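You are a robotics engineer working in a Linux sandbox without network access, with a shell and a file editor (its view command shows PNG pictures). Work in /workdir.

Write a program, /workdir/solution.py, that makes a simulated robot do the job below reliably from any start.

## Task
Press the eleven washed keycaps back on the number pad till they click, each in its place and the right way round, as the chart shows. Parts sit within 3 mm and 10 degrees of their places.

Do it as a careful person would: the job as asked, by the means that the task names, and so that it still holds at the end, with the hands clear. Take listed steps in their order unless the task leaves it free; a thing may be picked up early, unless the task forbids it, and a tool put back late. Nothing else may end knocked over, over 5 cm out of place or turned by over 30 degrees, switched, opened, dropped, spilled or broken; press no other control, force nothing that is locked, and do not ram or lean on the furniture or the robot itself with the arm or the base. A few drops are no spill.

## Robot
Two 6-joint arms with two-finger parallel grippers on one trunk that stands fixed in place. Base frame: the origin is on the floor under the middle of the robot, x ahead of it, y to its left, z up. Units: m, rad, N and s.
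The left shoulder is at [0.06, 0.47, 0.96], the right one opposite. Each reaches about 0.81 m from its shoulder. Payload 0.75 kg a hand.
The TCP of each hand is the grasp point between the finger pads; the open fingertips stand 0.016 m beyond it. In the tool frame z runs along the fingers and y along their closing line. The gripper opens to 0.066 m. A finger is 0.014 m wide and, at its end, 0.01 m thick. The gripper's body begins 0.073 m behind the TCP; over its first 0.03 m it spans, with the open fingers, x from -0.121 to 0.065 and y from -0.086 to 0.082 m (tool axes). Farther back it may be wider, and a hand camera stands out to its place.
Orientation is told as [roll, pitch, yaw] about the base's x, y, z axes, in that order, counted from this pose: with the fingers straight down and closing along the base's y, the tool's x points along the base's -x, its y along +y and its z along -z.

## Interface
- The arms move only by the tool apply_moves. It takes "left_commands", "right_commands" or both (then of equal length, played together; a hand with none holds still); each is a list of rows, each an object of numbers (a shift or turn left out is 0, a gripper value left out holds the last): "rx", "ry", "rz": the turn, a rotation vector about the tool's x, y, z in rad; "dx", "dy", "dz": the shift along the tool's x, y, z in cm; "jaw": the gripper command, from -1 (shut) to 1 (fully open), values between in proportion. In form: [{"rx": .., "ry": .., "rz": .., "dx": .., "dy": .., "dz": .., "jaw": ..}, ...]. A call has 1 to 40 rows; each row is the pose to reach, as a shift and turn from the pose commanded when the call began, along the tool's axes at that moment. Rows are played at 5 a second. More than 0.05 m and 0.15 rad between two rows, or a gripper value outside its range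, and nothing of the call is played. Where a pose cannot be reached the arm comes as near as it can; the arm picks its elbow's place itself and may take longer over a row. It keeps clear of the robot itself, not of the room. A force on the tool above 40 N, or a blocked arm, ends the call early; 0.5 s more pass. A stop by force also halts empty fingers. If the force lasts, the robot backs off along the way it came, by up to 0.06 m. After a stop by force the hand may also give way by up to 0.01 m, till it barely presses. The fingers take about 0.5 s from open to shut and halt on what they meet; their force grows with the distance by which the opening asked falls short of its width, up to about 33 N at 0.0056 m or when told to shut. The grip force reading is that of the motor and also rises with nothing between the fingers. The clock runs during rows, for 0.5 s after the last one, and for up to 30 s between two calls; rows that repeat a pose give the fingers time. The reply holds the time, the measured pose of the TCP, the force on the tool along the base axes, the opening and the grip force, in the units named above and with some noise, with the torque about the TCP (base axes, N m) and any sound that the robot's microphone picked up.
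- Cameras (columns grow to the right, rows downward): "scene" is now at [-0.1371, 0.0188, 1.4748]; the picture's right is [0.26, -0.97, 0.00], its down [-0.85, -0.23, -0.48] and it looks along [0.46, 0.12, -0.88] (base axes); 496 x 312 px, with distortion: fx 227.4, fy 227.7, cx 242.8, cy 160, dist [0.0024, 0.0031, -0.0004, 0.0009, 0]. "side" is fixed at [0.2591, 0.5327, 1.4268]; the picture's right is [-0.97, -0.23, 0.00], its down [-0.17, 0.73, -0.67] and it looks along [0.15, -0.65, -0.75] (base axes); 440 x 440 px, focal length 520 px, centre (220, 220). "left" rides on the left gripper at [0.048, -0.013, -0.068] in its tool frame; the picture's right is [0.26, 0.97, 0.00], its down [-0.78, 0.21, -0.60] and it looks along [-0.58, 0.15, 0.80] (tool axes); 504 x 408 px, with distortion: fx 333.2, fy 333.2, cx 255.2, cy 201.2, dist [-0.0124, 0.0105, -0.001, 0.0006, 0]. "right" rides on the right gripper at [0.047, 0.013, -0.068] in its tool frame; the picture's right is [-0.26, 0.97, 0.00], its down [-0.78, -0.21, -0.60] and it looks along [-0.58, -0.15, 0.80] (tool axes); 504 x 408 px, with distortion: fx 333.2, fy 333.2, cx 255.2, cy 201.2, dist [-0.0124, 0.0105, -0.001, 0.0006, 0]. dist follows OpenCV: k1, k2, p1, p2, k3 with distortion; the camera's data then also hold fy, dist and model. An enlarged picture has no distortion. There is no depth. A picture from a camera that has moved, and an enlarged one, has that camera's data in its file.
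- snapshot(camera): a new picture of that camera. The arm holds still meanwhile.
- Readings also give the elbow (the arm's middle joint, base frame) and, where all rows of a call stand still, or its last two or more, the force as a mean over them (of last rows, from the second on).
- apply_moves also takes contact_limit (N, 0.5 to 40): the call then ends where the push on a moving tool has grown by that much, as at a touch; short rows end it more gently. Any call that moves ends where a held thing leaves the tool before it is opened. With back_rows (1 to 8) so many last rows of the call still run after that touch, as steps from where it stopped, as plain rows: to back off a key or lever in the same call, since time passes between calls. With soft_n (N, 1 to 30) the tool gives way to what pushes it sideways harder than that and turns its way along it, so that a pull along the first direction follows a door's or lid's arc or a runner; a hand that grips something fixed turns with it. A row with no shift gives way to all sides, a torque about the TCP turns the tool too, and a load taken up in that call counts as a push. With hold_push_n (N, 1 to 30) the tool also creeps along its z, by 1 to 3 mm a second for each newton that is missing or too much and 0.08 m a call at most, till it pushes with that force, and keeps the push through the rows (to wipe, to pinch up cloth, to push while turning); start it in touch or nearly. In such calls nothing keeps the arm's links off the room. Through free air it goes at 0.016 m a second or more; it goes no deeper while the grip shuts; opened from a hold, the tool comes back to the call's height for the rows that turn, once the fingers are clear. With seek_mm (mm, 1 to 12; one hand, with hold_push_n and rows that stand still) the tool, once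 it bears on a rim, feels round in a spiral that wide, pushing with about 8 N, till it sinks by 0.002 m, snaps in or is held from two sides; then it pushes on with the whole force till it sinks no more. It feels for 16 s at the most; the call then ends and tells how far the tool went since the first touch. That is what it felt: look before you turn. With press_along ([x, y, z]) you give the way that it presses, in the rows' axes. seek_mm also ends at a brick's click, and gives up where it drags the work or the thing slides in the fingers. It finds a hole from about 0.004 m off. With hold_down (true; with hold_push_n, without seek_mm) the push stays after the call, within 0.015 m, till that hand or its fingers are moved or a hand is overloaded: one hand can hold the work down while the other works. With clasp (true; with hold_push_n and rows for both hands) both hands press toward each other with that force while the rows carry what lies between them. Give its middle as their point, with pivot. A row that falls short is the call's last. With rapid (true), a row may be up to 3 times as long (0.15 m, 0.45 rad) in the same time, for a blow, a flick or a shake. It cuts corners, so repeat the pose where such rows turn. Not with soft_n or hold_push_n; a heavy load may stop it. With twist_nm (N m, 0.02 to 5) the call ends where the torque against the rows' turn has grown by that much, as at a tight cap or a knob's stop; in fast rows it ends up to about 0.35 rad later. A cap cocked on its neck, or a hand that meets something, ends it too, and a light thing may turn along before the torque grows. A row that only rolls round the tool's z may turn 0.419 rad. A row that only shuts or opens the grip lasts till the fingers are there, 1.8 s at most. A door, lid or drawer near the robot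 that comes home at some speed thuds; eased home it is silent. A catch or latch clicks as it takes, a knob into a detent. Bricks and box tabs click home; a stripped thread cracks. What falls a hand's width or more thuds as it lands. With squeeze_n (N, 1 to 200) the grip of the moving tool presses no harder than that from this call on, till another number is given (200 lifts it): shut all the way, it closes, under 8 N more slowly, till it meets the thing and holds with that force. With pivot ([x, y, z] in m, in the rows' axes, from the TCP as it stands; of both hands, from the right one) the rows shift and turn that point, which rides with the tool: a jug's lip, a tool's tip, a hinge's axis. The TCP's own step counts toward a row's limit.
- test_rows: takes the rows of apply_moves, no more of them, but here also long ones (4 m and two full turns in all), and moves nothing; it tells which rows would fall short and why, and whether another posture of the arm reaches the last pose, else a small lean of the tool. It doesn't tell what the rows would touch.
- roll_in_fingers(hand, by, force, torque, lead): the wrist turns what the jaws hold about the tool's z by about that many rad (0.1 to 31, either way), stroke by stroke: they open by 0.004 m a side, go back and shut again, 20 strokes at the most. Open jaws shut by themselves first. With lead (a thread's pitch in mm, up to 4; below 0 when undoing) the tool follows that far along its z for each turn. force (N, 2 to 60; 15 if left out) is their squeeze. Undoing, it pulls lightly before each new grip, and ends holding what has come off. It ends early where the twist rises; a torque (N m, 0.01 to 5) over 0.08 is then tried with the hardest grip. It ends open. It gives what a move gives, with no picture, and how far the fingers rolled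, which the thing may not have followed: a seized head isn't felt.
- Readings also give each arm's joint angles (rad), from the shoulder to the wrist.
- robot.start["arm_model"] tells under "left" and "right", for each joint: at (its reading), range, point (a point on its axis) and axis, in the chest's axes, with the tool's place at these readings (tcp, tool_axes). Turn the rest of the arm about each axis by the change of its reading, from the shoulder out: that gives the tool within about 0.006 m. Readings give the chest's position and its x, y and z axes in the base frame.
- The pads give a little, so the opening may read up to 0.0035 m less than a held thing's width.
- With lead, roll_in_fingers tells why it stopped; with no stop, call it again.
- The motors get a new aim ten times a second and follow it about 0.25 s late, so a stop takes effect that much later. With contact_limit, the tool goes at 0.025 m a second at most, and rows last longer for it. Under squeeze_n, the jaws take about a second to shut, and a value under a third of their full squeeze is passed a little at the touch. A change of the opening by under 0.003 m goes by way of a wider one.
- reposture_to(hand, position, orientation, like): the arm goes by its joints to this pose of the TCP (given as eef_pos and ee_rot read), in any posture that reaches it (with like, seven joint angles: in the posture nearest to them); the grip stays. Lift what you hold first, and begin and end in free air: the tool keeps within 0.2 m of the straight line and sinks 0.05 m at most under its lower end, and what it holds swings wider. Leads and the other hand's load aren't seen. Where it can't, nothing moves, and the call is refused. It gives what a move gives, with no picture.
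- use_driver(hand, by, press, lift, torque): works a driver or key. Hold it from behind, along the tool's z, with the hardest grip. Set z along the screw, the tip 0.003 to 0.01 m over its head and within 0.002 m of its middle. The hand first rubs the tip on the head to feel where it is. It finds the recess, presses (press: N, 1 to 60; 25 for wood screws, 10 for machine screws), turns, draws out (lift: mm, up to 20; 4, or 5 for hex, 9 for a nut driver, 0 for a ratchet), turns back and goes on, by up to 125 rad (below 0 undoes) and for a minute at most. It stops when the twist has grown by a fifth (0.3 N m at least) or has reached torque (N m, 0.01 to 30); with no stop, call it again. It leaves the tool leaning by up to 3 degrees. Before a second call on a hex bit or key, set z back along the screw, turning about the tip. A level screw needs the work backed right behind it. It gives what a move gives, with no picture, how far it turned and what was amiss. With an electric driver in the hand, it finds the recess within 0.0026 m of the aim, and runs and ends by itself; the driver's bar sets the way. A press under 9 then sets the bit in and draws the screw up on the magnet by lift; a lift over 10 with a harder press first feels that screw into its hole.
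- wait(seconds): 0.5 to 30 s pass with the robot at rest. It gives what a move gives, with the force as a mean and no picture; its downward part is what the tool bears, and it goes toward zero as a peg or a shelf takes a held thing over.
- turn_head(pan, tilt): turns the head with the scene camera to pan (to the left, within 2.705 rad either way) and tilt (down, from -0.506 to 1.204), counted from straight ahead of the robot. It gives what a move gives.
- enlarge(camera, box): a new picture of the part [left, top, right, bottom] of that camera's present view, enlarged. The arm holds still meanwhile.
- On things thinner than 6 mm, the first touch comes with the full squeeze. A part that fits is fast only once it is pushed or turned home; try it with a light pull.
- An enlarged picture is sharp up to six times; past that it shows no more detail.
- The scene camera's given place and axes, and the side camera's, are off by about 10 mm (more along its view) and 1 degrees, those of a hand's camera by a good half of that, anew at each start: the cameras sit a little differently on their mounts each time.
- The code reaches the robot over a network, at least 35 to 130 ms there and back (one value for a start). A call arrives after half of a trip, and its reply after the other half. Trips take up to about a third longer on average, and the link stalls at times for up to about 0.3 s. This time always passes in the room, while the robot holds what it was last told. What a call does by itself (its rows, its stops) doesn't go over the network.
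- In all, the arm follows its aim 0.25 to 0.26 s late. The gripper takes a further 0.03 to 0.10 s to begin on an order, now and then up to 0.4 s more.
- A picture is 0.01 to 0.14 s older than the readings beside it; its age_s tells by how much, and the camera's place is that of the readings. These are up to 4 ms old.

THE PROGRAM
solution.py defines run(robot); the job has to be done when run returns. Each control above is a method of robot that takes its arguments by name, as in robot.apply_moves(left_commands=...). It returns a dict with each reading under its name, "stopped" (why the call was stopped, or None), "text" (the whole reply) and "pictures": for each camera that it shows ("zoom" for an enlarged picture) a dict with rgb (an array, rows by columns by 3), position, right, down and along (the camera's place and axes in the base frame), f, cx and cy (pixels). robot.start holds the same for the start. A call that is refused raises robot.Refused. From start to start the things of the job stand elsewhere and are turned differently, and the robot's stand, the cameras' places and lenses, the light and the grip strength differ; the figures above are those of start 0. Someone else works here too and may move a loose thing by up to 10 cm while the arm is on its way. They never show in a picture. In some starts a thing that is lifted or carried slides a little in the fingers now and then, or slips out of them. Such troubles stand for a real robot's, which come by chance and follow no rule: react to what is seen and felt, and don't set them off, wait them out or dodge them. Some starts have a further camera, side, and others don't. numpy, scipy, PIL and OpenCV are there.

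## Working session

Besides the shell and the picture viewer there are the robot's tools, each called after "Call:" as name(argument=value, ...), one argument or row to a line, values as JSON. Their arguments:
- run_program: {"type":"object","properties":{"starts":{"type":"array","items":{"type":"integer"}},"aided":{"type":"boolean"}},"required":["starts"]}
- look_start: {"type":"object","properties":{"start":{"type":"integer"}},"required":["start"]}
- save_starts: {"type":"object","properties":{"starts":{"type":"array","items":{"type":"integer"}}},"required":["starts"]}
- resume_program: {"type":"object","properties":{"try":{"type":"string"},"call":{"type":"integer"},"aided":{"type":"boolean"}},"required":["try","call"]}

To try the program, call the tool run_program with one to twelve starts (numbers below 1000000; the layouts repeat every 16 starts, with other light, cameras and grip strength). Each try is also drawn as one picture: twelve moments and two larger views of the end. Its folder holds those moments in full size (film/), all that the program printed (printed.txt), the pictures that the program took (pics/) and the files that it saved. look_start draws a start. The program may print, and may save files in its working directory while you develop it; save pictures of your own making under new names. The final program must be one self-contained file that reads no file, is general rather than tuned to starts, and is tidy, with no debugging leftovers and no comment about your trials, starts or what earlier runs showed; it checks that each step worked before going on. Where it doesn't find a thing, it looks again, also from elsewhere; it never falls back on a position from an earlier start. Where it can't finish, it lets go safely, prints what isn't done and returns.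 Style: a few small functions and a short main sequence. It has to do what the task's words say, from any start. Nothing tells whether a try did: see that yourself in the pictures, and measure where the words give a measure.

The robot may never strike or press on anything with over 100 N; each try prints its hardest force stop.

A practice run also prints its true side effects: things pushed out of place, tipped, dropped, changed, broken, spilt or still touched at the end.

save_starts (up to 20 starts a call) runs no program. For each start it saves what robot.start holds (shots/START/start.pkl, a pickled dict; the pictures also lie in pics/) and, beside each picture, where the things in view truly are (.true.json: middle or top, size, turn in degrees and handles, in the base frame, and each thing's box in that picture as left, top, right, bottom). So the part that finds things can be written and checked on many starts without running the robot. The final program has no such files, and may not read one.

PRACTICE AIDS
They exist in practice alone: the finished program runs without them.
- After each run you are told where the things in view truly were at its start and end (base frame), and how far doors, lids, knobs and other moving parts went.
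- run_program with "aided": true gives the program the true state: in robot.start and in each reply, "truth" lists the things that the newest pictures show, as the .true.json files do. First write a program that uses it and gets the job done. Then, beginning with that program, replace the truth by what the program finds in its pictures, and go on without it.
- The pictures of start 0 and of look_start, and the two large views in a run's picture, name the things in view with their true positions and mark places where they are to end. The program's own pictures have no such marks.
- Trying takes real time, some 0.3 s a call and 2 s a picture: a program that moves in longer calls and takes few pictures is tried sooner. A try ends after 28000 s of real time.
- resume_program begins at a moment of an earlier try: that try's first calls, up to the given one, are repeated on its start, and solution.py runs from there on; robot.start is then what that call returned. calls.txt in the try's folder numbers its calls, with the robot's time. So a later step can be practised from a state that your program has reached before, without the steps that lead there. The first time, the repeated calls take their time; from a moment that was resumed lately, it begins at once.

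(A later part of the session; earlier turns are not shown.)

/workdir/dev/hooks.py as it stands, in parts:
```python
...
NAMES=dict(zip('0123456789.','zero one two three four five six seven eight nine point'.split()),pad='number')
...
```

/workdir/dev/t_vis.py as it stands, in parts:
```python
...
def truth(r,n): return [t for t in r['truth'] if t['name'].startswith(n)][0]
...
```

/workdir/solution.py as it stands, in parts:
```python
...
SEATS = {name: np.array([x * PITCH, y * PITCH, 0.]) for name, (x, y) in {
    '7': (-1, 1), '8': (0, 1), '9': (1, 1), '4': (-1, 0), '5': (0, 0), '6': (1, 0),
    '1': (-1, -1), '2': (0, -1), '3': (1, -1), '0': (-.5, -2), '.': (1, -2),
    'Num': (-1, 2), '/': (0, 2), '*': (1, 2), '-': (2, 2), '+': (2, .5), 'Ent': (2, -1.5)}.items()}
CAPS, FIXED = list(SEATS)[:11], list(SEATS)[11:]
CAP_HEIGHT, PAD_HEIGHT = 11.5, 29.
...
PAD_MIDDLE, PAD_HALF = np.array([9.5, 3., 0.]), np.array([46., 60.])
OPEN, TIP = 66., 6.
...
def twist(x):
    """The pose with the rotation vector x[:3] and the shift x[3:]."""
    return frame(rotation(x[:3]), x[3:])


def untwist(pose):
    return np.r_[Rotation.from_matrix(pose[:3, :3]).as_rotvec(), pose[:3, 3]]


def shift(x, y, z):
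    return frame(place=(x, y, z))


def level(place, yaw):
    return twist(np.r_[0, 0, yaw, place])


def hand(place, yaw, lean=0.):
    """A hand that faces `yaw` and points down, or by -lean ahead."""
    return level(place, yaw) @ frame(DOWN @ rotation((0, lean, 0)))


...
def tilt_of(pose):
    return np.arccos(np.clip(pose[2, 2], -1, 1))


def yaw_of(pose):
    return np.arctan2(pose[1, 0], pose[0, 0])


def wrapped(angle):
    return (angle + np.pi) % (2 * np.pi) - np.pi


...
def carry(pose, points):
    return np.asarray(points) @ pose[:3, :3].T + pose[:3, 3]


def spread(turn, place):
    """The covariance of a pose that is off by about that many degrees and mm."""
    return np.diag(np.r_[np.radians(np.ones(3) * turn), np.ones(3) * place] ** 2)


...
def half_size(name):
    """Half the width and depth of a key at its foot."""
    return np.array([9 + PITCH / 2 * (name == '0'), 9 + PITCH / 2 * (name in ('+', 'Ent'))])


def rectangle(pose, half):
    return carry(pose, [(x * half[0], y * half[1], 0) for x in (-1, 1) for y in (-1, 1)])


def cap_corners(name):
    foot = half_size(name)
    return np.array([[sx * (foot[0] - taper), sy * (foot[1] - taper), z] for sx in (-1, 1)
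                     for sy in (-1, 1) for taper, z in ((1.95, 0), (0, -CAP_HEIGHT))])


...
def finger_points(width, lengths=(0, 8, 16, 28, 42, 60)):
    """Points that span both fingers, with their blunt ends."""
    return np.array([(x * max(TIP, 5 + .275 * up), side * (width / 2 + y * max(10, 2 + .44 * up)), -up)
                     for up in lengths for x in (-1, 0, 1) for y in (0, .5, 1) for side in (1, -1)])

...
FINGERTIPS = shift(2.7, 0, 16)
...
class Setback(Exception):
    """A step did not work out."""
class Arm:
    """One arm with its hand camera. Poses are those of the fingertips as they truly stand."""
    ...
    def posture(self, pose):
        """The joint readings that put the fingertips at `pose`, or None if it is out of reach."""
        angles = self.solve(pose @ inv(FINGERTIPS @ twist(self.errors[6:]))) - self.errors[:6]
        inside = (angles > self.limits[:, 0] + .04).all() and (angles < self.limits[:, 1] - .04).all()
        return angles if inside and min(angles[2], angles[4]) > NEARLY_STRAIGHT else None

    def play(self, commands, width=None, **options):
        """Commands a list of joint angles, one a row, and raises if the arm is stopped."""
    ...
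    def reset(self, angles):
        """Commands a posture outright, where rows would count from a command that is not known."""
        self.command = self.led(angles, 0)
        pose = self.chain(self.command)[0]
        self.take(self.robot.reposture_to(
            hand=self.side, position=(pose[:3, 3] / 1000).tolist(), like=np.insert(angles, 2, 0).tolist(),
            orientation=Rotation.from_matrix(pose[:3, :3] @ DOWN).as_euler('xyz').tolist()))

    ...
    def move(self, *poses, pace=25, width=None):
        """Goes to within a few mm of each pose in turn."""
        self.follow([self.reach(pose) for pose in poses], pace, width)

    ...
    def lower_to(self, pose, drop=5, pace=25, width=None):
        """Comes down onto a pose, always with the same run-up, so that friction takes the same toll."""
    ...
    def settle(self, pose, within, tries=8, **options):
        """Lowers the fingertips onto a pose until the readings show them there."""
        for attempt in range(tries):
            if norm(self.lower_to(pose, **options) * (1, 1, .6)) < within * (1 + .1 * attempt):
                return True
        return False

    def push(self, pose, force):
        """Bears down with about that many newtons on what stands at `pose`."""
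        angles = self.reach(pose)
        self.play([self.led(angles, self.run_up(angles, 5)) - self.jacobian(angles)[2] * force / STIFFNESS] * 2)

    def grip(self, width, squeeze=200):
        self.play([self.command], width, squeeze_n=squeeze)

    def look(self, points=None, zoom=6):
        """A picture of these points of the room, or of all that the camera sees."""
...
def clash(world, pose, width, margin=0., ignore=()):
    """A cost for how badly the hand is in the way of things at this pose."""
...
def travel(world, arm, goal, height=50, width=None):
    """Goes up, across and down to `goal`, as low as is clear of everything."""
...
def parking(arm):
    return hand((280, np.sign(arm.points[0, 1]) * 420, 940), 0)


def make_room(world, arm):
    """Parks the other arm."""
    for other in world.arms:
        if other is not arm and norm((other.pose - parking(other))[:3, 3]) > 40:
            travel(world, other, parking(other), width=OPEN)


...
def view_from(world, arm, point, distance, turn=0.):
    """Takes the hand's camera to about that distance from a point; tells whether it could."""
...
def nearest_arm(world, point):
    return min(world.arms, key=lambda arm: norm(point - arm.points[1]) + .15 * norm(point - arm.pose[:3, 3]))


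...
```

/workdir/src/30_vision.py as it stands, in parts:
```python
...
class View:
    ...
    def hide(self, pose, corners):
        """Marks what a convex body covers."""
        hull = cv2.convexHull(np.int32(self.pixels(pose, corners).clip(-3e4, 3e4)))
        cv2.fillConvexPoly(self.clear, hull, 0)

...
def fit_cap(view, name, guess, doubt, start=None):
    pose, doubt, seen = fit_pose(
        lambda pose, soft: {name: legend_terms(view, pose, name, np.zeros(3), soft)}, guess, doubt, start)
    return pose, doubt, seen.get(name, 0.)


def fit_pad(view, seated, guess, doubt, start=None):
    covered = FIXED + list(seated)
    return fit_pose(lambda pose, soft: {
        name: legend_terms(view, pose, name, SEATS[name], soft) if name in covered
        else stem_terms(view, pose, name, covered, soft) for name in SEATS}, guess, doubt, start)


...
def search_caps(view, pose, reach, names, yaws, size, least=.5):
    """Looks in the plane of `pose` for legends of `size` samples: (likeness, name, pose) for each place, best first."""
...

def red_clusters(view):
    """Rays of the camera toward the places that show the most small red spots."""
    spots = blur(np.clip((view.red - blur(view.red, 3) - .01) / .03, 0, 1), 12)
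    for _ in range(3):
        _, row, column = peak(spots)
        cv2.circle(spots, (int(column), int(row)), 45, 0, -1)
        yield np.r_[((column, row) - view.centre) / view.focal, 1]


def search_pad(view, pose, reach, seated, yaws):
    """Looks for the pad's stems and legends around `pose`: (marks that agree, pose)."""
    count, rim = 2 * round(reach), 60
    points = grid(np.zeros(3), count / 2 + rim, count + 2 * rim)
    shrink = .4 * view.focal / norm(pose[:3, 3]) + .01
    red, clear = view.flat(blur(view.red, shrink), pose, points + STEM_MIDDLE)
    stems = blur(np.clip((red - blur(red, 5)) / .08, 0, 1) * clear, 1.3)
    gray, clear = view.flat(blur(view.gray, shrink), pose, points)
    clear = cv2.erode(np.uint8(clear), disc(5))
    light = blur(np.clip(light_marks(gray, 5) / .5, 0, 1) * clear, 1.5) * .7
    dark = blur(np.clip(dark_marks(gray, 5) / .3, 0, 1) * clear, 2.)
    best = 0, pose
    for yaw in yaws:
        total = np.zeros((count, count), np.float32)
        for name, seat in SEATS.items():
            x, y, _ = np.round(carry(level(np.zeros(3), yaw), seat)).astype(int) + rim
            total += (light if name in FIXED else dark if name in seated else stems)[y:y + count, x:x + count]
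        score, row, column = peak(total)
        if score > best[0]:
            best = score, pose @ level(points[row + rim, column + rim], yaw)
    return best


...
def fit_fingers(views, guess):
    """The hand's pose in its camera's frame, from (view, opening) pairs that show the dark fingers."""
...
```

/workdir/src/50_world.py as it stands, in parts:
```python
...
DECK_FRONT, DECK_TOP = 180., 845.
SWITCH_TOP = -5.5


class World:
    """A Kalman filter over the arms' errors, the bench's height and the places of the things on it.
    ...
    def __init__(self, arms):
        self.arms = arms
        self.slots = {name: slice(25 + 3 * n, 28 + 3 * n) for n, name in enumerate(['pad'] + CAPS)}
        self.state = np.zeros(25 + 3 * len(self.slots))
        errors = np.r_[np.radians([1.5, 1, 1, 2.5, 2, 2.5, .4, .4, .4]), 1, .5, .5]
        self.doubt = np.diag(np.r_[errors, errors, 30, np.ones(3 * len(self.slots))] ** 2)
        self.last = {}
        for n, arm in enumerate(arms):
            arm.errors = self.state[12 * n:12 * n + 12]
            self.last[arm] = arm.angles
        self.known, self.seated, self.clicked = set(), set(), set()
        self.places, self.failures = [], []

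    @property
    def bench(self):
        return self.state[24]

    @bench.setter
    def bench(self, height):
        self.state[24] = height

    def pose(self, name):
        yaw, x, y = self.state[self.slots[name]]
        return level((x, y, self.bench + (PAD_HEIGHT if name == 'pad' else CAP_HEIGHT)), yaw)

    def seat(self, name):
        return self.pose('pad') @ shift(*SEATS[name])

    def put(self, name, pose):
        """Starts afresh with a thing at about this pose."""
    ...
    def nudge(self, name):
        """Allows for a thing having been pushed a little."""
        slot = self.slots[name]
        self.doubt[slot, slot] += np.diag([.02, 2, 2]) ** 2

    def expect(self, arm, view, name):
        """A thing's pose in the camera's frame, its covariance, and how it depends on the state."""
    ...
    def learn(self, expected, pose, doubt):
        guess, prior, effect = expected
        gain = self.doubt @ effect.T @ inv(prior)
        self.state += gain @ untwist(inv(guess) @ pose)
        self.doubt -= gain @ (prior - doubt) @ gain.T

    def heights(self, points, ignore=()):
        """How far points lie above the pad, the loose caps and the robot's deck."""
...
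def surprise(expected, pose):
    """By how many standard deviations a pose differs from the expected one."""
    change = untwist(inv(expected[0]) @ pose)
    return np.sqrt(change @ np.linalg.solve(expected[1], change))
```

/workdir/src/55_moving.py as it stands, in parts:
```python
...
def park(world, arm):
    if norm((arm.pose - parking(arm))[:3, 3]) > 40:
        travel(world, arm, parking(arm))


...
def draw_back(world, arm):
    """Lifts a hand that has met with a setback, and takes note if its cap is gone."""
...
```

```bash
cd /workdir; python3 - <<'E'
def sub(path,old,new,count=1):
    s=open(path).read(); assert old in s,(path,old); open(path,'w').write(s.replace(old,new,count))
p='src/50_world.py'
sub(p,'''    @bench.setter
    def bench(self, height):
        self.state[24] = height

''','')
sub(p,"        errors = np.r_[np.radians([1.5","        self.state[24] = USUAL_BENCH\n        errors = np.r_[np.radians([1.5")
sub(p,"SWITCH_TOP = -5.5\n","USUAL_BENCH, SWITCH_TOP = 760., -5.5\n")
s=open('src/30_vision.py').read(); a=s.index('def red_clusters'); b=s.index('def search_pad'); open('src/30_vision.py','w').write(s[:a]+s[b:])
E
cat > src/60_looking.py <<'E'
# ---------------------------------------------------------------- looking

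ALL_ROUND = range(0, 360, 12)


def measure(world, arm, view, name, fit, start):
    """Fits a thing from `start` and, if fit(...) accepts it, learns from that. Gives its pose in the room."""
    for _ in range(2):
        expected = world.expect(arm, view, name)
        result = fit(expected[0], expected[1], start)
        if result is not None and surprise(expected, result[0]) < 5:
            world.learn(expected, *result)
            return arm.camera(view) @ result[0]
        result = fit(start, spread(4, 8), start)
        if result is None or tilt_of(arm.camera(view) @ result[0]) > .2:
            return None
        start = result[0]
        world.put(name, arm.camera(view) @ start)
    return None


def measure_pad(world, arm, view, start, least):
    """As measure, where at least that many of the pad's marks, and most of those in sight, must agree."""
    def fit(guess, doubt, start):
        pose, doubt, seen = fit_pad(view, world.seated, guess, doubt, start)
        good = sum(likeness > .75 for likeness in seen.values())
        return (pose, doubt) if good >= max(least, .7 * len(seen)) else None

    return measure(world, arm, view, 'pad', fit, start)


def measure_cap(world, arm, view, name, start):
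    def fit(guess, doubt, start):
        pose, doubt, likeness = fit_cap(view, name, guess, doubt, start)
        return (pose, doubt) if likeness > .95 else None

    return measure(world, arm, view, name, fit, start)


def look_at_pad(world, arm):
    return arm.look(rectangle(world.pose('pad') @ shift(*PAD_MIDDLE), PAD_HALF + 2))


def see_pad(world, arm, view, reaches=(0, 6, 45)):
    """The pad's pose if it is about where it is expected, else None."""
    for reach in reaches:
        start = world.expect(arm, view, 'pad')[0]
        if reach:
            start = search_pad(view, start, reach, world.seated, range(-reach, reach + 1, 2))[1]
        pose = measure_pad(world, arm, view, start, 3 + reach // 15)
        if pose is not None:
            return pose
    return None


def see_cap(world, arm, name):
    """A cap's pose if it stands about where it is expected, else None."""
    view = arm.look(rectangle(world.pose(name), (20, 20)))
    found = search_caps(view, world.expect(arm, view, name)[0], 16, [name], range(-20, 21, 5), 30)
    return measure_cap(world, arm, view, name, found[0][2]) if found else None


def locate_cap(view, name, guess, reach=9):
    """A cap's pose near `guess`, which may be off by a tilt as well: (likeness, pose)."""
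    pose, _, likeness = fit_cap(view, name, guess, spread(5, 1.5))
    best = likeness, pose
    for tilt in ((0, 0), (.2, 0), (-.2, 0), (0, .2), (0, -.2), (.45, 0), (-.45, 0), (0, .45), (0, -.45)):
        if best[0] > .98:
            break
        for _, _, pose in search_caps(view, guess @ twist([*tilt, 0, 0, 0, 0]), reach, [name], range(-24, 25, 8), 30)[:1]:
            for _ in range(2):
                pose, _, likeness = fit_cap(view, name, guess, spread(15, 3), pose)
            best = max(best, (likeness, pose), key=lambda trial: trial[0])
    return best


def see_held(arm):
    """Notes how the cap sits between the fingers, and raises if it isn't seen there."""
    view = arm.look(rectangle(arm.pose @ arm.held, (14, 14)))
    likeness, pose = locate_cap(view, arm.holding, arm.in_camera @ arm.held)
    if likeness < .88:
        raise Setback('the cap is not seen between the fingers')
    arm.held = inv(arm.in_camera) @ pose


def identify(view, names, rough):
    """Which of these legends lies at a rough pose: (likeness, name, pose)."""
    trials = sorted((trial for name in names for trial in search_caps(view, rough, 1.5, [name], ALL_ROUND, 28)[:1]),
                    key=lambda trial: -trial[0])
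    fits = [(name, *fit_cap(view, name, start, spread([1, 1, 8], [3, 3, 1.5]))) for _, name, start in trials[:3]]
    return max(((likeness, name, pose) for name, pose, _, likeness in fits), key=lambda fit: fit[0], default=(0, '', rough))


def spot_caps(world, arm, point):
    """Looks around a point of the bench and notes the caps that stand there."""
    view = arm.look(rectangle(shift(*point), (85, 85)))
    names = [name for name in CAPS if name not in world.seated and name != arm.holding]
    for _, _, rough in search_caps(view, inv(arm.camera(view)) @ shift(*point), 105, names, ALL_ROUND, 20, .66)[:8]:
        likeness, name, pose = identify(view, names, rough)
        if likeness > .95 and world.heights(carry(arm.camera(view) @ pose, [(0, 0, 0)]), CAPS)[0] > 0:
            if name not in world.known:
                world.put(name, arm.camera(view) @ pose)
            measure_cap(world, arm, view, name, pose)


def stations(world, around, reach):
    """Takes a camera over the bench, from `around` outward and then again from other sides; yields (arm, point)."""
    far = np.max(world.places, 0)[0] + 130
    for turn, offset in ((0, 0), (.7, 65)):
        points = [np.r_[around + step, world.bench + CAP_HEIGHT]
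                  for step in product(np.arange(-390, 391, 130) + offset, repeat=2) if norm(step) < reach]
        points = [point for point in points if DECK_FRONT < point[0] < far]
        while points:
            point = points.pop(np.argmin([norm(point[:2] - around) + .5 * min(
                norm((point - arm.pose[:3, 3])[:2]) for arm in world.arms) for point in points]))
            arm = nearest_arm(world, point)
            if view_from(world, arm, point, 270, turn):
                yield arm, point


def find_caps(world, names, around, reach):
    """Looks over the bench till these caps are found; tells whether they were."""
    for arm, point in stations(world, around, reach):
        spot_caps(world, arm, point)
        if world.known.issuperset(names):
            return True
    return False


def spot_pad(world, arm, point):
    """Looks around a point for the pad, at any height that the bench may have; tells whether it is there."""
    steps = np.sqrt(world.doubt[24, 24]) * 3 // 20
    pose = shift(*point)
    for reach in (130, 25):
        view = arm.look(rectangle(pose, (reach + 50, reach + 50)))
        camera = arm.camera(view)
        ray = (pose - camera)[:3, 3] / (pose - camera)[2, 3]
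        planes = [inv(camera) @ shift(*pose[:3, 3] + ray * (point[2] + 20 * step - pose[2, 3]))
                  for step in np.arange(-steps, steps + 1)]
        _, start = max((search_pad(view, plane, reach, world.seated, range(0, 360, 3)) for plane in planes),
                       key=lambda trial: trial[0])
        pose = camera @ start
    start, _, seen = fit_pad(view, world.seated, start, spread(4, 15))
    if sum(likeness > .75 for likeness in seen.values()) < 9:
        return False
    world.put('pad', camera @ start)
    return measure_pad(world, arm, view, start, 9) is not None


def find_pad(world):
    """Looks for the pad from high above the bench: around its last place, or in front of the robot."""
    around = carry(world.pose('pad'), PAD_MIDDLE)[:2] if world.places else (430, 0)
    world.known.discard('pad')
    for turn, step in product((0, .8), ((0, 0), (-90, 0), (90, 0), (0, 130), (0, -130), (0, 260), (0, -260))):
        point = np.r_[np.add(around, step), world.bench + PAD_HEIGHT]
        arm = nearest_arm(world, point)
        if view_from(world, arm, point, 360, turn) and spot_pad(world, arm, point):
            return
    world.known.discard('pad')
    raise Setback('the pad is nowhere to be seen')


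def find_fingers(world, arm):
    """Measures where the fingers are in the camera; the brightest of several pictures shows them on a light ground."""
    views = {}
    for aside, looks in ((130, ((66, -.7), (66, 0), (42, 0), (42, .7))), (105, ((66, .7), (66, 0), (42, 0), (42, -.7)))):
        view_from(world, arm, world.pose('pad')[:3, 3] + (-30, arm.outward * aside, 0), 240)
        home = arm.pose
        for width, turn in looks:
            pose = home @ twist([0, 0, turn, 0, 0, 0])
            arm.move(home if arm.posture(pose) is None else pose, width=width)
            view = arm.look()
            if width in views:
                view.gray = np.maximum(view.gray, views[width][0].gray)
            views[width] = view, arm.width
        pose, contrast = fit_fingers(list(views.values()), arm.in_camera)
        if contrast > .21:
            break
    arm.in_camera = pose


def calibrate(world, arm):
    """Learns the arm's errors from pictures of the pad."""
    find_fingers(world, arm)
    for distance, turn in ((210, 0), (170, 1.2), (140, -1.2)):
        if view_from(world, arm, carry(world.pose('pad'), PAD_MIDDLE), distance, turn):
            if see_pad(world, arm, look_at_pad(world, arm), (45,)) is None:
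                find_pad(world)


E
sed -i 's/        total = np.zeros((count, count), np.float32)/&/; s/    for yaw in yaws:\n        total/XX/' src/30_vision.py
python3 - <<'E'
def sub(path,old,new,count=1):
    s=open(path).read(); assert old in s,(path,old); open(path,'w').write(s.replace(old,new,count))
sub('/workdir/src/30_vision.py',"    for yaw in yaws:\n        total","    for yaw in np.radians(yaws):\n        total")
E
cat > src/70_planning.py <<'E'
# ---------------------------------------------------------------- planning

DEPTH, SQUEEZE = 8., 2.
LEANS = {0: 0, -16: .8, -23: 1.1, -30: 1.6, -40: 3.5, 16: 1.2, 23: 1.8}
RELAY = 4.
Option = namedtuple('Option', 'cost arm hold')


def hold_at(depth, yaw, lean):
    """The hand's pose on a cap, with the lowest part of the fingertips over the cap's middle."""
    return hand((0, 0, -depth), yaw, lean) @ shift(TIP * np.sign(lean), 0, 0)


def span(name, hold):
    """How wide the cap's foot is between the fingers."""
    return 2 * half_size(name) @ np.abs(hold[:2, 1])


def options(world, skews=(0,)):
    return [Option(cost + .15 * abs(skew), arm, hold_at(DEPTH, np.radians(yaw + skew), np.radians(lean)))
            for arm, yaw, skew, (lean, cost) in product(world.arms, (0, 90, 180, 270), skews, LEANS.items())]


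def strain(world, name, option, pose):
    """A cost for having a cap at `pose` in this hold."""
    pose = pose @ option.hold
    angles = option.arm.posture(pose)
    if angles is None:
        return np.inf
    tight = np.array([angles[1] - 1.08, .6 - angles[2], .5 - angles[4], abs(angles[5]) - 2.7, abs(angles[3]) - 1.2])
    failed = sum(norm((failure - pose)[:3, 3]) < 12 and norm((failure - pose)[:3, :3]) < .4 for failure in world.failures)
    return (10 * tight.clip(0).sum() + 2 * max(0, 1 - angles[2]) + 3 * failed
            + clash(world, pose, span(name, option.hold) + 9, ignore=[name]))


def ranked(world, name, candidates, pose):
    """The options that can have the cap at `pose`, with that cost added, best first."""
    costed = [option._replace(cost=option.cost + strain(world, name, option, pose)) for option in candidates]
    return sorted((option for option in costed if option.cost < np.inf), key=lambda option: option.cost)


def release_height(world, name, hold):
    """How near to its seat the hand can take a cap before the fingers meet the keys around it."""
    tips = carry(hold, finger_points(span(name, hold) + 3, (0, 5))) + SEATS[name]
    floors = np.full(len(tips), SWITCH_TOP)
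    for key in FIXED + list(world.seated):
        floors[(np.abs(tips - SEATS[key])[:, :2] < half_size(key) - .5).all(1)] = .8
    return max(5., (floors - tips[:, 2]).max())


def placings(world, name):
    """The holds in which a cap can be brought to its seat, best first."""
    drops = [option._replace(cost=option.cost + (release_height(world, name, option.hold) > 7) * (.5 + 3 * (name == '0')))
             for option in options(world)]
    return ranked(world, name, drops, world.seat(name) @ shift(0, 0, DEPTH + 1))


def plan(world, name):
    """How to take up a cap, and whether that hold will do for its seat as well."""
    placing, here = placings(world, name), world.pose(name)
    routes = [(option.cost, option, True) for option in ranked(world, name, placing, here)[:1]]
    if placing and not (routes and routes[0][0] < placing[0].cost + RELAY):
        routes += [(option.cost + placing[0].cost + RELAY, option, False)
                   for option in ranked(world, name, options(world, (0, -18, 18, -36, 36)), here)[:1]]
    if not routes:
        raise Setback('out of reach')
    return min(routes, key=lambda route: route[0])[1:]


def free_spots(world):
    """Places on the bench, among those of the caps, where there is room to put one down."""
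    hull = cv2.convexHull(np.float32(world.places))
    pad = carry(world.pose('pad'), PAD_MIDDLE)[:2]
    ring = np.array(list(product(np.linspace(-28, 28, 5), np.linspace(-28, 28, 5), [world.bench])))
    spots = [pad + step for step in product(np.arange(-180, 181, 30.), repeat=2)]
    return [spot for spot in spots if cv2.pointPolygonTest(hull, tuple(spot), False) >= 0
            and world.heights(ring + (*spot, 0)).min() >= 0]


def standing(world, arm, spot, yaw, lean):
    """The pose of the held cap just over a spot of the bench, for a hand that stands so."""
    tips = hand((0, 0, 0), yaw, lean)
    cap = tips @ arm.held
    lowest = min(carry(cap, cap_corners(arm.holding))[:, 2].min(), carry(tips, finger_points(arm.width, [0]))[:, 2].min())
    return shift(*spot - cap[:2, 3], world.bench + 1 - lowest) @ cap


def resting_place(world, arm):
    """Where best to stand the held cap, so that it can be taken up again for its seat."""
    name, held = arm.holding, Option(0, arm, inv(arm.held))
    placing, seat = placings(world, name)[:8], world.seat(name)[:2, 3]
    leans = {np.radians(lean): cost / 2 + 8 * tilt_of(hand((0, 0, 0), 0, np.radians(lean)) @ arm.held)
             for lean, cost in LEANS.items()}
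    trials = sorted(((cost + (norm(spot - arm.pose[:2, 3]) + norm(spot - seat)) / 100, spot, lean)
                     for spot in free_spots(world) for lean, cost in leans.items()), key=lambda trial: trial[0])
    best = np.inf, None
    for (cost, spot, lean), yaw in product(trials, np.radians(np.arange(0, 360, 30))):
        if cost + placing[0].cost + .5 > best[0]:
            break
        there = standing(world, arm, spot, yaw, lean)
        cost += strain(world, name, held, there)
        if cost + placing[0].cost < best[0]:
            onward = ranked(world, name, placing, level((*spot, world.bench + CAP_HEIGHT), yaw_of(there)))
            best = min(best, (cost + (onward[0].cost if onward else 30), there), key=lambda trial: trial[0])
    if best[1] is None:
        raise Setback('there is no room to put the cap down')
    return best[1]


E
cat > src/80_skills.py <<'E'
# ---------------------------------------------------------------- handling

def sighted(world, name, pose):
    if pose is None:
        world.known.discard(name)
        raise Setback('it is not where it was')
    return pose


def close_on_cap(arm):
    """Grips lightly: a hard grip would shoot the cap out by its sloping sides."""
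    arm.grip(0, SQUEEZE)
    for _ in range(4):
        width = arm.width
        arm.play([arm.command])
        if width - arm.width < .3:
            break


def pick(world, name):
    (_, arm, hold), direct = plan(world, name)
    width = span(name, hold) + 9
    make_room(world, arm)
    travel(world, arm, shift(0, 0, 40) @ world.pose(name) @ hold, width=width + 10)
    cap = sighted(world, name, see_cap(world, arm, name))
    arm.lower_to(shift(0, 0, DEPTH + 7) @ cap @ hold, width)
    cap = sighted(world, name, see_cap(world, arm, name))
    world.failures.append(cap @ hold)
    for last in (False, False, True):
        if not arm.settle(cap @ hold, 1.5, .8):
            raise Setback('the fingers do not get down beside the cap')
        close_on_cap(arm)
        arm.holding, arm.held, arm.direct = name, inv(arm.pose) @ cap, False
        world.known.discard(name)
        see_held(arm)
        if abs((inv(arm.held) - hold)[2, 3]) < 1.4 or last:
            break
        cap = level((arm.pose @ arm.held)[:3, 3], yaw_of(arm.pose @ arm.held))
        world.put(name, cap)
        arm.holding = None
        arm.grip(width)
    arm.direct = direct
    world.failures.pop()


def let_go(arm):
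    arm.grip(arm.width + 5)
    arm.holding = None
    arm.move(shift(0, 0, 22) @ arm.pose, pace=10)


def put_down(world, arm):
    """Stands the held cap on the bench."""
    there = resting_place(world, arm)
    goal = there @ inv(arm.held)
    travel(world, arm, shift(0, 0, 10) @ goal, 42)
    arm.settle(goal, 3, 1.5)
    world.put(arm.holding, there)
    let_go(arm)


def aim(world, arm):
    """Looks at the held cap and the pad; gives the cap's pose from which to let it go."""
    see_held(arm)
    view = look_at_pad(world, arm)
    view.hide(arm.in_camera @ arm.held, cap_corners(arm.holding) * 1.05)
    world.nudge('pad')
    pad = sighted(world, 'pad', see_pad(world, arm, view))
    return pad @ shift(*SEATS[arm.holding]) @ shift(0, 0, release_height(world, arm.holding, inv(arm.held)))


def set_on_stem(world, arm):
    """Lets the held cap go close over its stem."""
    name, foot = arm.holding, shift(0, 0, -CAP_HEIGHT)
    arm.direct = False
    travel(world, arm, world.seat(name) @ shift(0, 0, 24) @ inv(arm.held), 42)
    arm.lower_to(aim(world, arm) @ shift(0, 0, 5) @ inv(arm.held))
    goal = aim(world, arm)
    for slack in (1, 1.2, 1.4, 1.6):
        arm.settle(goal @ inv(arm.held), .9 * slack, 1.3 * slack)
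        goal = aim(world, arm)
        miss = untwist(inv(goal @ foot) @ arm.pose @ arm.held @ foot)
        if norm(miss[3:5]) < 1.2 * slack and miss[5] < 2 * slack and norm(miss[:3]) < .08 * slack:
            let_go(arm)
            world.put(name, goal)
            world.known.discard(name)
            return
    raise Setback('the cap does not come to rest over its stem')


def see_on_stem(world, arm, name):
    """The cap's pose in the room if it lies on its stem, about level and the right way round, else None."""
    view = look_at_pad(world, arm)
    view.hide(world.expect(arm, view, 'pad')[0] @ shift(*SEATS[name]) @ shift(0, 0, 2), cap_corners(name))
    world.nudge('pad')
    seat = sighted(world, 'pad', see_pad(world, arm, view)) @ shift(*SEATS[name])
    view = arm.look(rectangle(seat, (18, 18)))
    likeness, pose = locate_cap(view, name, inv(arm.camera(view)) @ seat @ shift(0, 0, 1))
    miss = untwist(inv(seat) @ arm.camera(view) @ pose)
    good = likeness > .92 and norm(miss[3:5]) < 4.5 and miss[5] < 7 and norm(miss[:2]) < .4 and abs(miss[2]) < .3
    return seat @ twist(miss) if good else None


def press(world, name):
    """Presses a cap that lies on its stem with the shut fingertips, harder and harder till it clicks."""
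    holds = [Option(cost + norm(arm.pose[:3] - (world.seat(name) @ hold)[:3]) / 20 + norm((arm.pose - world.seat(name) @ hold)[:3, :3]),
                    arm, shift(0, 0, DEPTH) @ hold) for cost, arm, hold in options(world)]
    _, arm, hold = ranked(world, name, holds, world.seat(name) @ shift(0, 0, 1))[0]
    make_room(world, arm)
    travel(world, arm, world.seat(name) @ shift(0, 0, 22) @ hold, 42, 46)
    cap = see_on_stem(world, arm, name)
    if cap is None:
        world.seated.discard(name)
        raise Setback('the cap does not lie on its stem')
    seat, clicks = world.seat(name), arm.clicks
    top = level(cap[:3, 3], yaw_of(seat)) @ hold
    arm.settle(shift(0, 0, 4.5) @ top, 1.2, 2.5, width=0)
    for force in (4, 10, 16, 22, 28):
        if arm.clicks == clicks:
            arm.push(top, force)
    arm.move(shift(0, 0, 22) @ top)
    if arm.clicks == clicks:
        raise Setback('the cap does not click')
    world.clicked.add(name)


E
cat > src/90_main.py <<'E'
# ---------------------------------------------------------------- the job

ORDER = '0.456827913'


def look_for(world, name):
    """Finds a cap that has gone from where it was: on its own stem, or anywhere on the bench."""
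    last, seat = world.pose(name)[:2, 3], world.seat(name)[:3, 3]
    if norm(last - seat[:2]) < 50:
        arm = nearest_arm(world, seat)
        if view_from(world, arm, seat, 150) and see_on_stem(world, arm, name) is not None:
            world.seated.add(name)
            return
    if not find_caps(world, [name], last, 400):
        raise Setback('the cap is nowhere to be seen')


def advance(world, name):
    """Takes the next step with a cap, whatever state things are in."""
    arm = next((arm for arm in world.arms if arm.holding), None)
    if 'pad' not in world.known:
        find_pad(world)
    elif arm and arm.direct:
        set_on_stem(world, arm)
        world.seated.add(name)
    elif arm:
        put_down(world, arm)
    elif name in world.seated:
        press(world, name)
    elif name in world.known:
        pick(world, name)
    else:
        look_for(world, name)


def survey(world):
    for arm in world.arms:
        arm.reset(arm.reach(parking(arm)))
    find_pad(world)
    pad = carry(world.pose('pad'), PAD_MIDDLE)
    for arm in sorted(world.arms, key=lambda arm: norm(arm.pose[:3, 3] - pad)):
        calibrate(world, arm)
    find_caps(world, CAPS, pad[:2], 400)


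E
cat > dev/x10.py <<'E'
def now(): return next((r['t'] for n,k,r in R.log[::-1] if 't' in r),0)
def say(*a): print('%4.0f'%now(),'#%d'%len(R.log),*a)
def tr(name):
    t=R.truth.get(NAMES[name]); return t and ((np.array(t['centre'])*1e3).round().tolist(),t['tilt'],t['yaw'],t['foot_top_z'][1])
def fmt(T): return 'xyz %s rot %s'%(T[:3,3].round(1),np.degrees(untwist(T)[:3]).round(0))
def hfmt(h):
    lean=np.arcsin(h[2,0]); low=carry(h,finger_points(17,[0]))[:,2].min()
    return 'yaw %.0f lean %.0f roll %.0f xy %s low %.1f'%(np.degrees(wrapped(yaw_of(h)+np.pi)),np.degrees(lean),np.degrees(np.arcsin(h[2,1])),h[:2,3].round(1),low)
def watch(name,show):
    f=globals()[name]
    def g(*a,**k):
        r=f(*a,**k); show(r,*a,**k); return r
    globals()[name]=g
COUNT=[0]
_lt=Arm.lower_to
def lt(s,*a,**k): COUNT[0]+=1; return _lt(s,*a,**k)
Arm.lower_to=lt
def n(): c=COUNT[0]; COUNT[0]=0; return 'n%d'%c
def holder(): return next(a for a in W.arms if a.holding)
watch('plan',lambda r,w,name: say('==',name,r[0].arm.side,'cost %.1f'%r[0].cost,hfmt(r[0].hold)[:18],'at',w.pose(name)[:2,3].round(),'' if r[1] else 'RELAY'))
watch('pick',lambda r,w,name: say('  held',hfmt(inv(holder().held)),'w %.1f'%holder().width,n()))
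_lg=let_go
def let_go(arm):
    name=arm.holding; say('  let go',hfmt(inv(arm.held)),'from',fmt(inv(W.seat(name))@arm.pose@arm.held),'elbow %.2f'%arm.angles[2],n()); _lg(arm)
watch('see_on_stem',lambda r,w,arm,name: say('  lies',r is not None and fmt(inv(w.seat(name))@r),tr(name)))
watch('press',lambda r,w,name: say('  click',n(),'F',R.log[-2][2]['left_ft_force' if 'left_commands' in R.log[-2][1] else 'right_ft_force']))
watch('find_pad',lambda r,w: say('pad',w.pose('pad')[:3,3]))
watch('calibrate',lambda r,w,a: say(a.side,'fingers',(inv(inv(a.mount)@FINGERTIPS)@a.in_camera)[:3,3],'errors',np.degrees(a.errors[:6]),'bench %.1f'%w.bench))
watch('find_caps',lambda r,w,names,*a: say('found',r,sorted(set(names)-w.known)))
def main(robot):
    global W,R; R=robot
    W=w=World([Arm(robot,s) for s in ('left','right')])
    survey(w); bad=0
    for name in ORDER:
        for attempt in range(12):
            if name in w.clicked: break
            try: advance(w,name)
            except Setback as e:
                say('  SETBACK',name,e,n(),tr(name)); bad+=1
                for a in w.arms: draw_back(w,a)
                if 'nowhere' in str(e) or bad>8: return
    for a in w.arms: park(w,a)
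    say('done',sorted(set(CAPS)-w.clicked))
E
cat > dev/build.sh <<'E'
#!/bin/sh
# build.sh extra files...
cd /workdir; cat src/[1-9]*.py dev/hooks.py "$@" > solution.py
E
dev/build.sh dev/x10.py; python3 -c "import solution"; cat > dev/lint.py <<'E'
import ast,builtins,sys,symtable
src=open(sys.argv[1] if len(sys.argv)>1 else '/workdir/solution.py').read()
top=symtable.symtable(src,'s','exec'); defined={s.get_name() for s in top.get_symbols() if s.is_assigned() or s.is_imported() or s.is_namespace()}; used=set()
def walk(t):
    for s in t.get_symbols():
        if s.is_referenced() and (s.is_global() or t is top):
            used.add(s.get_name())
            if s.get_name() not in defined and not hasattr(builtins,s.get_name()): print('undefined',s.get_name(),'in',t.get_name())
        elif t.get_type()=='function' and s.is_local() and not s.is_referenced() and s.get_name() not in('_','self') and not any(s.get_name() in c.get_identifiers() for c in t.get_children()): print('unused local',s.get_name(),'in',t.get_name())
    for c in t.get_children(): walk(c)
walk(top); print('unused globals',sorted(defined-used)); print('long lines',[i+1 for i,l in enumerate(src.split('\n')) if len(l)>120][:40])
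E
python3 dev/lint.py
```

```text
unused local half in rectangle
unused local foot in cap_corners
unused local width in finger_corners
unused local side in finger_corners
unused local width in finger_points
unused local .0 in genexpr
unused local least in fit_pose
unused local .0 in genexpr
unused local .0 in genexpr
unused local pose in lambda
unused local soft in lambda
unused local .0 in genexpr
unused local .0 in genexpr
unused local width in finger_outline
unused local edges in fit_fingers
unused local .0 in genexpr
unused local height in travel
unused local .0 in genexpr
unused local .0 in genexpr
unused local .0 in genexpr
unused local .0 in genexpr
unused local .0 in genexpr
unused local around in stations
unused local reach in stations
unused local far in stations
unused local .0 in genexpr
unused local ray in spot_pad
unused local .0 in genexpr
unused local .0 in genexpr
unused local .0 in genexpr
unused local world in ranked
unused local name in ranked
unused local pose in ranked
unused local .0 in genexpr
unused local hull in free_spots
unused local pad in free_spots
unused local ring in free_spots
unused local .0 in genexpr
unused local .0 in genexpr
unused local .0 in genexpr
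undefined R in now
unused local .0 in genexpr
unused local n in genexpr
unused local k in genexpr
undefined R in say
undefined R in tr
undefined W in holder
unused local .0 in genexpr
unused local r in lambda
unused local w in lambda
unused local name in lambda
undefined W in let_go
unused local arm in lambda
unused local r in lambda
unused local w in lambda
unused local name in lambda
undefined R in lambda
unused local r in lambda
unused local r in lambda
unused local a in lambda
unused local attempt in main
unused globals ['run']
long lines [466, 470, 615, 948, 969, 1044, 1099, 1121, 1152, 1283, 1363, 1371, 1375, 1379, 1391, 1395, 1397, 1399]
```

```bash
cd /workdir; sed -i '/unused local/d' dev/lint.py
```

```text
(no output)
```

Call:
run_program(
  starts=[4,12],
  aided=true,
)

```text
start 4: the program ran to its end; ended at 966 s after 523 calls; force stops 0; side effects: none; picture: runs/020_start4/film.png
truly, at the start (base frame, m): number pad middle [0.383, 0.025, 0.754], turned -91.0 degrees; nine keycap middle [0.472, 0.089, 0.746], turned -156.0 degrees; eight keycap middle [0.432, 0.148, 0.746], turned -102.0 degrees; seven keycap middle [0.271, 0.031, 0.746], turned 143.0 degrees; six keycap middle [0.324, -0.097, 0.746], turned -176.0 degrees; five keycap middle [0.272, 0.137, 0.746], turned 142.0 degrees; four keycap middle [0.28, -0.011, 0.746], turned 94.0 degrees; three keycap middle [0.259, 0.227, 0.746], turned -116.0 degrees; two keycap middle [0.402, -0.101, 0.746], turned 146.0 degrees; one keycap middle [0.315, 0.133, 0.746], turned -77.0 degrees; point keycap middle [0.389, 0.202, 0.746], turned -137.0 degrees; zero keycap middle [0.451, -0.092, 0.746], turned 109.0 degrees; small gold heatsink middle [0.418, 0.29, 0.747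], turned -82.0 degrees; new memory stick middle [0.32, 0.38, 0.763], turned -90.0 degrees; new memory stick middle [0.28, 0.38, 0.763], turned -90.0 degrees; new clock cell middle [0.383, 0.364, 0.758], turned -90.0 degrees
truly, at the end (base frame, m): number pad middle [0.382, 0.026, 0.754], turned -92.0 degrees; nine keycap middle [0.472, 0.089, 0.746], turned -156.0 degrees; eight keycap middle [0.398, 0.035, 0.763], turned -92.0 degrees; seven keycap middle [0.271, 0.031, 0.746], turned 143.0 degrees; six keycap middle [0.378, 0.016, 0.763], turned -92.0 degrees; five keycap middle [0.379, 0.035, 0.763], turned -92.0 degrees; four keycap middle [0.379, 0.054, 0.763], turned -92.0 degrees; three keycap middle [0.259, 0.227, 0.746], turned -116.0 degrees; two keycap middle [0.36, 0.028, 0.763], turned -92.0 degrees; one keycap middle [0.315, 0.133, 0.746], turned -77.0 degrees; point keycap middle [0.34, 0.018, 0.763], turned -90.0 degrees; zero keycap middle [0.341, 0.046, 0.763], turned -92.0 degrees; new memory stick middle [0.28, 0.38, 0.763], turned -90.0 degrees; new memory stick middle [0.32, 0.38, 0.763], turned -90.0 degrees; red graphics card middle [0.44, 0.423, 0.786], turned -90.0 degrees; new clock cell middle [0.383, 0.364, 0.758], turned -90.0 degrees
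2.0, 0.77)
 467 #273   click n1 F [1.1, 0.6, 11.6]
 467 #273 == 6 right cost 0.5 yaw 0 lean 0 roll  at [322. -93.] 
 489 #284   held yaw -0 lean 0 roll -0 xy [-1.7 -0.3] low -7.8 w 16.2 n2
 491 #285   SETBACK 6 stopped in row 4 (right hand): the held thing left the tool; the commanded pose is now the measured one n0 ([324.0, -97.0, 746.0], 0, -176.0, 0.751)
 499 #290 found True []
 499 #290 == 6 right cost 0.5 yaw 0 lean 0 roll  at [323. -93.] 
 516 #299   held yaw -1 lean 0 roll -0 xy [-2.  -0.3] low -7.9 w 15.9 n2
 519 #300   SETBACK 6 stopped in row 7 (right hand): the held thing left the tool; the commanded pose is now the measured one n0 ([332.0, -131.0, 746.0], 0, -152.0, 0.751)
 527 #305 found True []
 527 #305 == 6 right cost 0.6 yaw -180 lean 0 ro at [ 330. -126.] 
 541 #313   held yaw 180 lean 0 roll -2 xy [-0.6  0.1] low -8.9 w 16.2 n2
 555 #324   let go yaw 180 lean -1 roll -2 xy [-0.8  0.2] low -9.1 from xyz [-0.1 -0.1  3.3] rot [-0. -1. -0.] elbow 0.76 n4
 561 #329   lies xyz [ 0.4 -0.3  1.3] rot [-0. -0.  0.] ([378.0, 15.0, 764.0], 0, -92.0, 0.77)
 568 #333   click n1 F [3.2, 4.5, 13.2]
 568 #333 == 8 left cost 0.0 yaw -90 lean 0 rol at [429. 152.] 
 592 #345   held yaw -90 lean 0 roll 3 xy [0.  0.1] low -9.4 w 16.1 n3
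 619 #367   SETBACK 8 the cap does not come to rest over its stem n9 ([398.0, 36.0, 768.0], 0, -92.0, 0.773)
 635 #372   let go yaw -90 lean 0 roll 11 xy [-0.2  0.3] low -9.9 from xyz [-79.6  13.1 -14. ] rot [  18.    1. -178.] elbow 1.41 n2
 638 #374 == 8 left cost 0.0 yaw 90 lean 0 roll at [409. 120.] 
 654 #383   held yaw 90 lean -1 roll 0 xy [ 0.  -0.7] low -8.2 w 16.0 n2
 682 #400   let go yaw 90 lean -0 roll 10 xy [-0.2 -0.2] low -10.4 from xyz [ 0.1 -0.9  3.6] rot [ 0. -0.  0.] elbow 0.84 n7
 689 #405   lies xyz [-0.1 -0.1  1. ] rot [ 0. -0. -0.] ([398.0, 35.0, 764.0], 0, -92.0, 0.77)
 696 #409   click n1 F [3.1, -4.2, 12.2]
 696 #409 == 2 right cost 0.9 yaw -90 lean 0 rol at [400. -96.] 
 718 #421   held yaw -90 lean 0 roll 0 xy [-0.1  0.4] low -8.2 w 16.1 n3
 724 #425   SETBACK 2 out of reach n1 ([360.0, 34.0, 783.0], 11, -91.0, 0.791)
 728 #426   SETBACK 2 stopped in row 6 (right hand): the held thing left the tool; the commanded pose is now the measured one n0 ([360.0, 28.0, 763.0], 42, -92.0, 0.773)
 743 #434   lies False ([360.0, 28.0, 763.0], 42, -92.0, 0.773)
 966 #523 found False ['2']
 966 #523   SETBACK 2 the cap is nowhere to be seen n0 ([360.0, 28.0, 763.0], 42, -92.0, 0.773)
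calls 523 pictures 191 cpu 154

start 12: the program ran to its end; ended at 1128 s after 659 calls; force stops 0; side effects: none; picture: runs/020_start12/film.png
truly, at the start (base frame, m): number pad middle [0.499, -0.011, 0.754], turned -100.0 degrees; nine keycap middle [0.596, 0.126, 0.746], turned -4.0 degrees; eight keycap middle [0.514, 0.148, 0.746], turned 63.0 degrees; seven keycap middle [0.405, -0.076, 0.746], turned 101.0 degrees; six keycap middle [0.454, -0.189, 0.746], turned -60.0 degrees; five keycap middle [0.402, -0.021, 0.746], turned 29.0 degrees; four keycap middle [0.373, -0.124, 0.746], turned -27.0 degrees; three keycap middle [0.426, 0.208, 0.746], turned -78.0 degrees; two keycap middle [0.505, -0.182, 0.746], turned 56.0 degrees; one keycap middle [0.483, 0.078, 0.746], turned -155.0 degrees; point keycap middle [0.473, 0.22, 0.746], turned 108.0 degrees; zero keycap middle [0.531, -0.126, 0.746], turned 164.0 degrees; new memory stick middle [0.38, 0.33, 0.763], turned -90.0 degrees; new memory stick middle [0.42, 0.33, 0.763], turned -90.0 degrees; small gold heatsink middle [0.518, 0.24, 0.747], turned -82.0 degrees; new clock cell middle [0.483, 0.314, 0.758], turned -90.0 degrees
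truly, at the end (base frame, m): number pad middle [0.492, -0.012, 0.754], turned -98.0 degrees; nine keycap middle [0.505, -0.023, 0.763], turned -97.0 degrees; eight keycap middle [0.508, -0.004, 0.763], turned -98.0 degrees; seven keycap middle [0.51, 0.015, 0.763], turned -98.0 degrees; six keycap middle [0.486, -0.02, 0.763], turned -96.0 degrees; five keycap middle [0.489, -0.002, 0.763], turned -91.0 degrees; four keycap middle [0.492, 0.017, 0.763], turned -98.0 degrees; three keycap middle [0.467, -0.018, 0.763], turned -98.0 degrees; two keycap middle [0.47, 0.001, 0.763], turned -98.0 degrees; one keycap middle [0.473, 0.02, 0.763], turned -98.0 degrees; point keycap middle [0.448, -0.015, 0.763], turned -98.0 degrees; zero keycap middle [0.452, 0.013, 0.763], turned -99.0 degrees; new memory stick middle [0.38, 0.33, 0.763], turned -90.0 degrees; new memory stick middle [0.42, 0.33, 0.763], turned -90.0 degrees; red graphics card middle [0.54, 0.373, 0.786], turned -90.0 degrees; new clock cell middle [0.483, 0.314, 0.758], turned -90.0 degrees
[ 0.2 -0.9  9.7] rot [-0. -0. -0.] elbow 0.80 n2
 783 #454   lies xyz [-0.2  0.2  1.7] rot [-0.  1.  0.] ([470.0, 1.0, 764.0], 0, -98.0, 0.77)
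 788 #457   click n1 F [-5.1, -6.3, 7.0]
 788 #457 == 7 right cost 4.8 yaw 0 lean 23 roll at [403. -73.] 
 804 #466   held yaw 0 lean 23 roll 1 xy [-4.2  0.2] low -7.9 w 16.4 n2
 815 #473   SETBACK 7 out of reach n2 ([510.0, 14.0, 770.0], 4, -100.0, 0.777)
 838 #481   let go yaw -0 lean 22 roll -3 xy [-4.2  0.2] low -7.8 from xyz [112.1  27.5 -15.7] rot [  3.  -1. -82.] elbow 1.24 n4
 841 #483 == 7 right cost 2.5 yaw -180 lean -30  at [ 518. -100.] 
 861 #494   held yaw 180 lean -30 roll 0 xy [-5.   0.2] low -7.8 w 15.2 n4
 881 #509   let go yaw 178 lean -31 roll 4 xy [-5.7  0.4] low -8.9 from xyz [0.  0.5 9.2] rot [ 0. -0.  0.] elbow 0.69 n5
 888 #514   lies xyz [ 0.3 -0.2  1.5] rot [0. 0. 0.] ([510.0, 15.0, 764.0], 0, -98.0, 0.77)
 893 #517   click n1 F [5.6, 4.0, 7.3]
 893 #517 == 9 left cost 5.7 yaw 0 lean -40 rol at [591. 131.] 
 916 #529   held yaw 1 lean -40 roll -0 xy [4.3 0.1] low -7.2 w 14.9 n3
 951 #551   SETBACK 9 out of reach n13 ([505.0, -25.0, 771.0], 30, -97.0, 0.781)
 962 #555   let go yaw 0 lean -8 roll -0 xy [5.  0.1] low -5.8 from xyz [-89.4 -86.  -14.9] rot [  2.   8. -22.] elbow 1.15 n2
 965 #557 == 9 right cost 2.1 yaw -180 lean -30  at [426.  82.] 
 986 #568   held yaw 179 lean -30 roll 1 xy [-6.1  0.2] low -6.8 w 14.9 n2
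1000 #579   let go yaw 179 lean -30 roll 1 xy [-6.3  0.2] low -6.8 from xyz [-0.6  0.3  7.2] rot [-0.  0. -0.] elbow 1.05 n4
1006 #584   lies xyz [ 0.  -0.3  1.3] rot [0. 0. 0.] ([505.0, -23.0, 764.0], 0, -97.0, 0.77)
1017 #590   click n3 F [-1.6, -1.2, 12.0]
1017 #590 == 1 left cost 1.5 yaw 90 lean -16 ro at [480.  82.] 
1045 #605   held yaw 91 lean -16 roll 0 xy [0.  7.2] low -7.7 w 15.3 n6
1065 #619   let go yaw 91 lean -17 roll 0 xy [-0.   7.6] low -8.0 from xyz [ 0.  -0.3  9.4] rot [-0. -0. -0.] elbow 0.89 n7
1071 #624   lies xyz [0.1 0.3 1.2] rot [ 0. -0. -0.] ([473.0, 20.0, 764.0], 0, -98.0, 0.77)
1077 #627   click n1 F [-2.9, 6.2, 6.9]
1077 #627 == 3 left cost 2.2 yaw 90 lean -30 ro at [422. 211.] 
1092 #637   held yaw 91 lean -30 roll -0 xy [-0.1  5.9] low -7.4 w 15.2 n4
1107 #648   let go yaw 91 lean -30 roll 0 xy [-0.1  6. ] low -7.4 from xyz [-0.8 -0.4  7.8] rot [0. 0. 0.] elbow 0.97 n4
1113 #653   lies xyz [0.2 0.1 1.4] rot [0. 0. 0.] ([467.0, -18.0, 764.0], 0, -98.0, 0.77)
1122 #657   click n2 F [-0.9, 2.0, 5.8]
1128 #659 done []
calls 659 pictures 223 cpu 136
```

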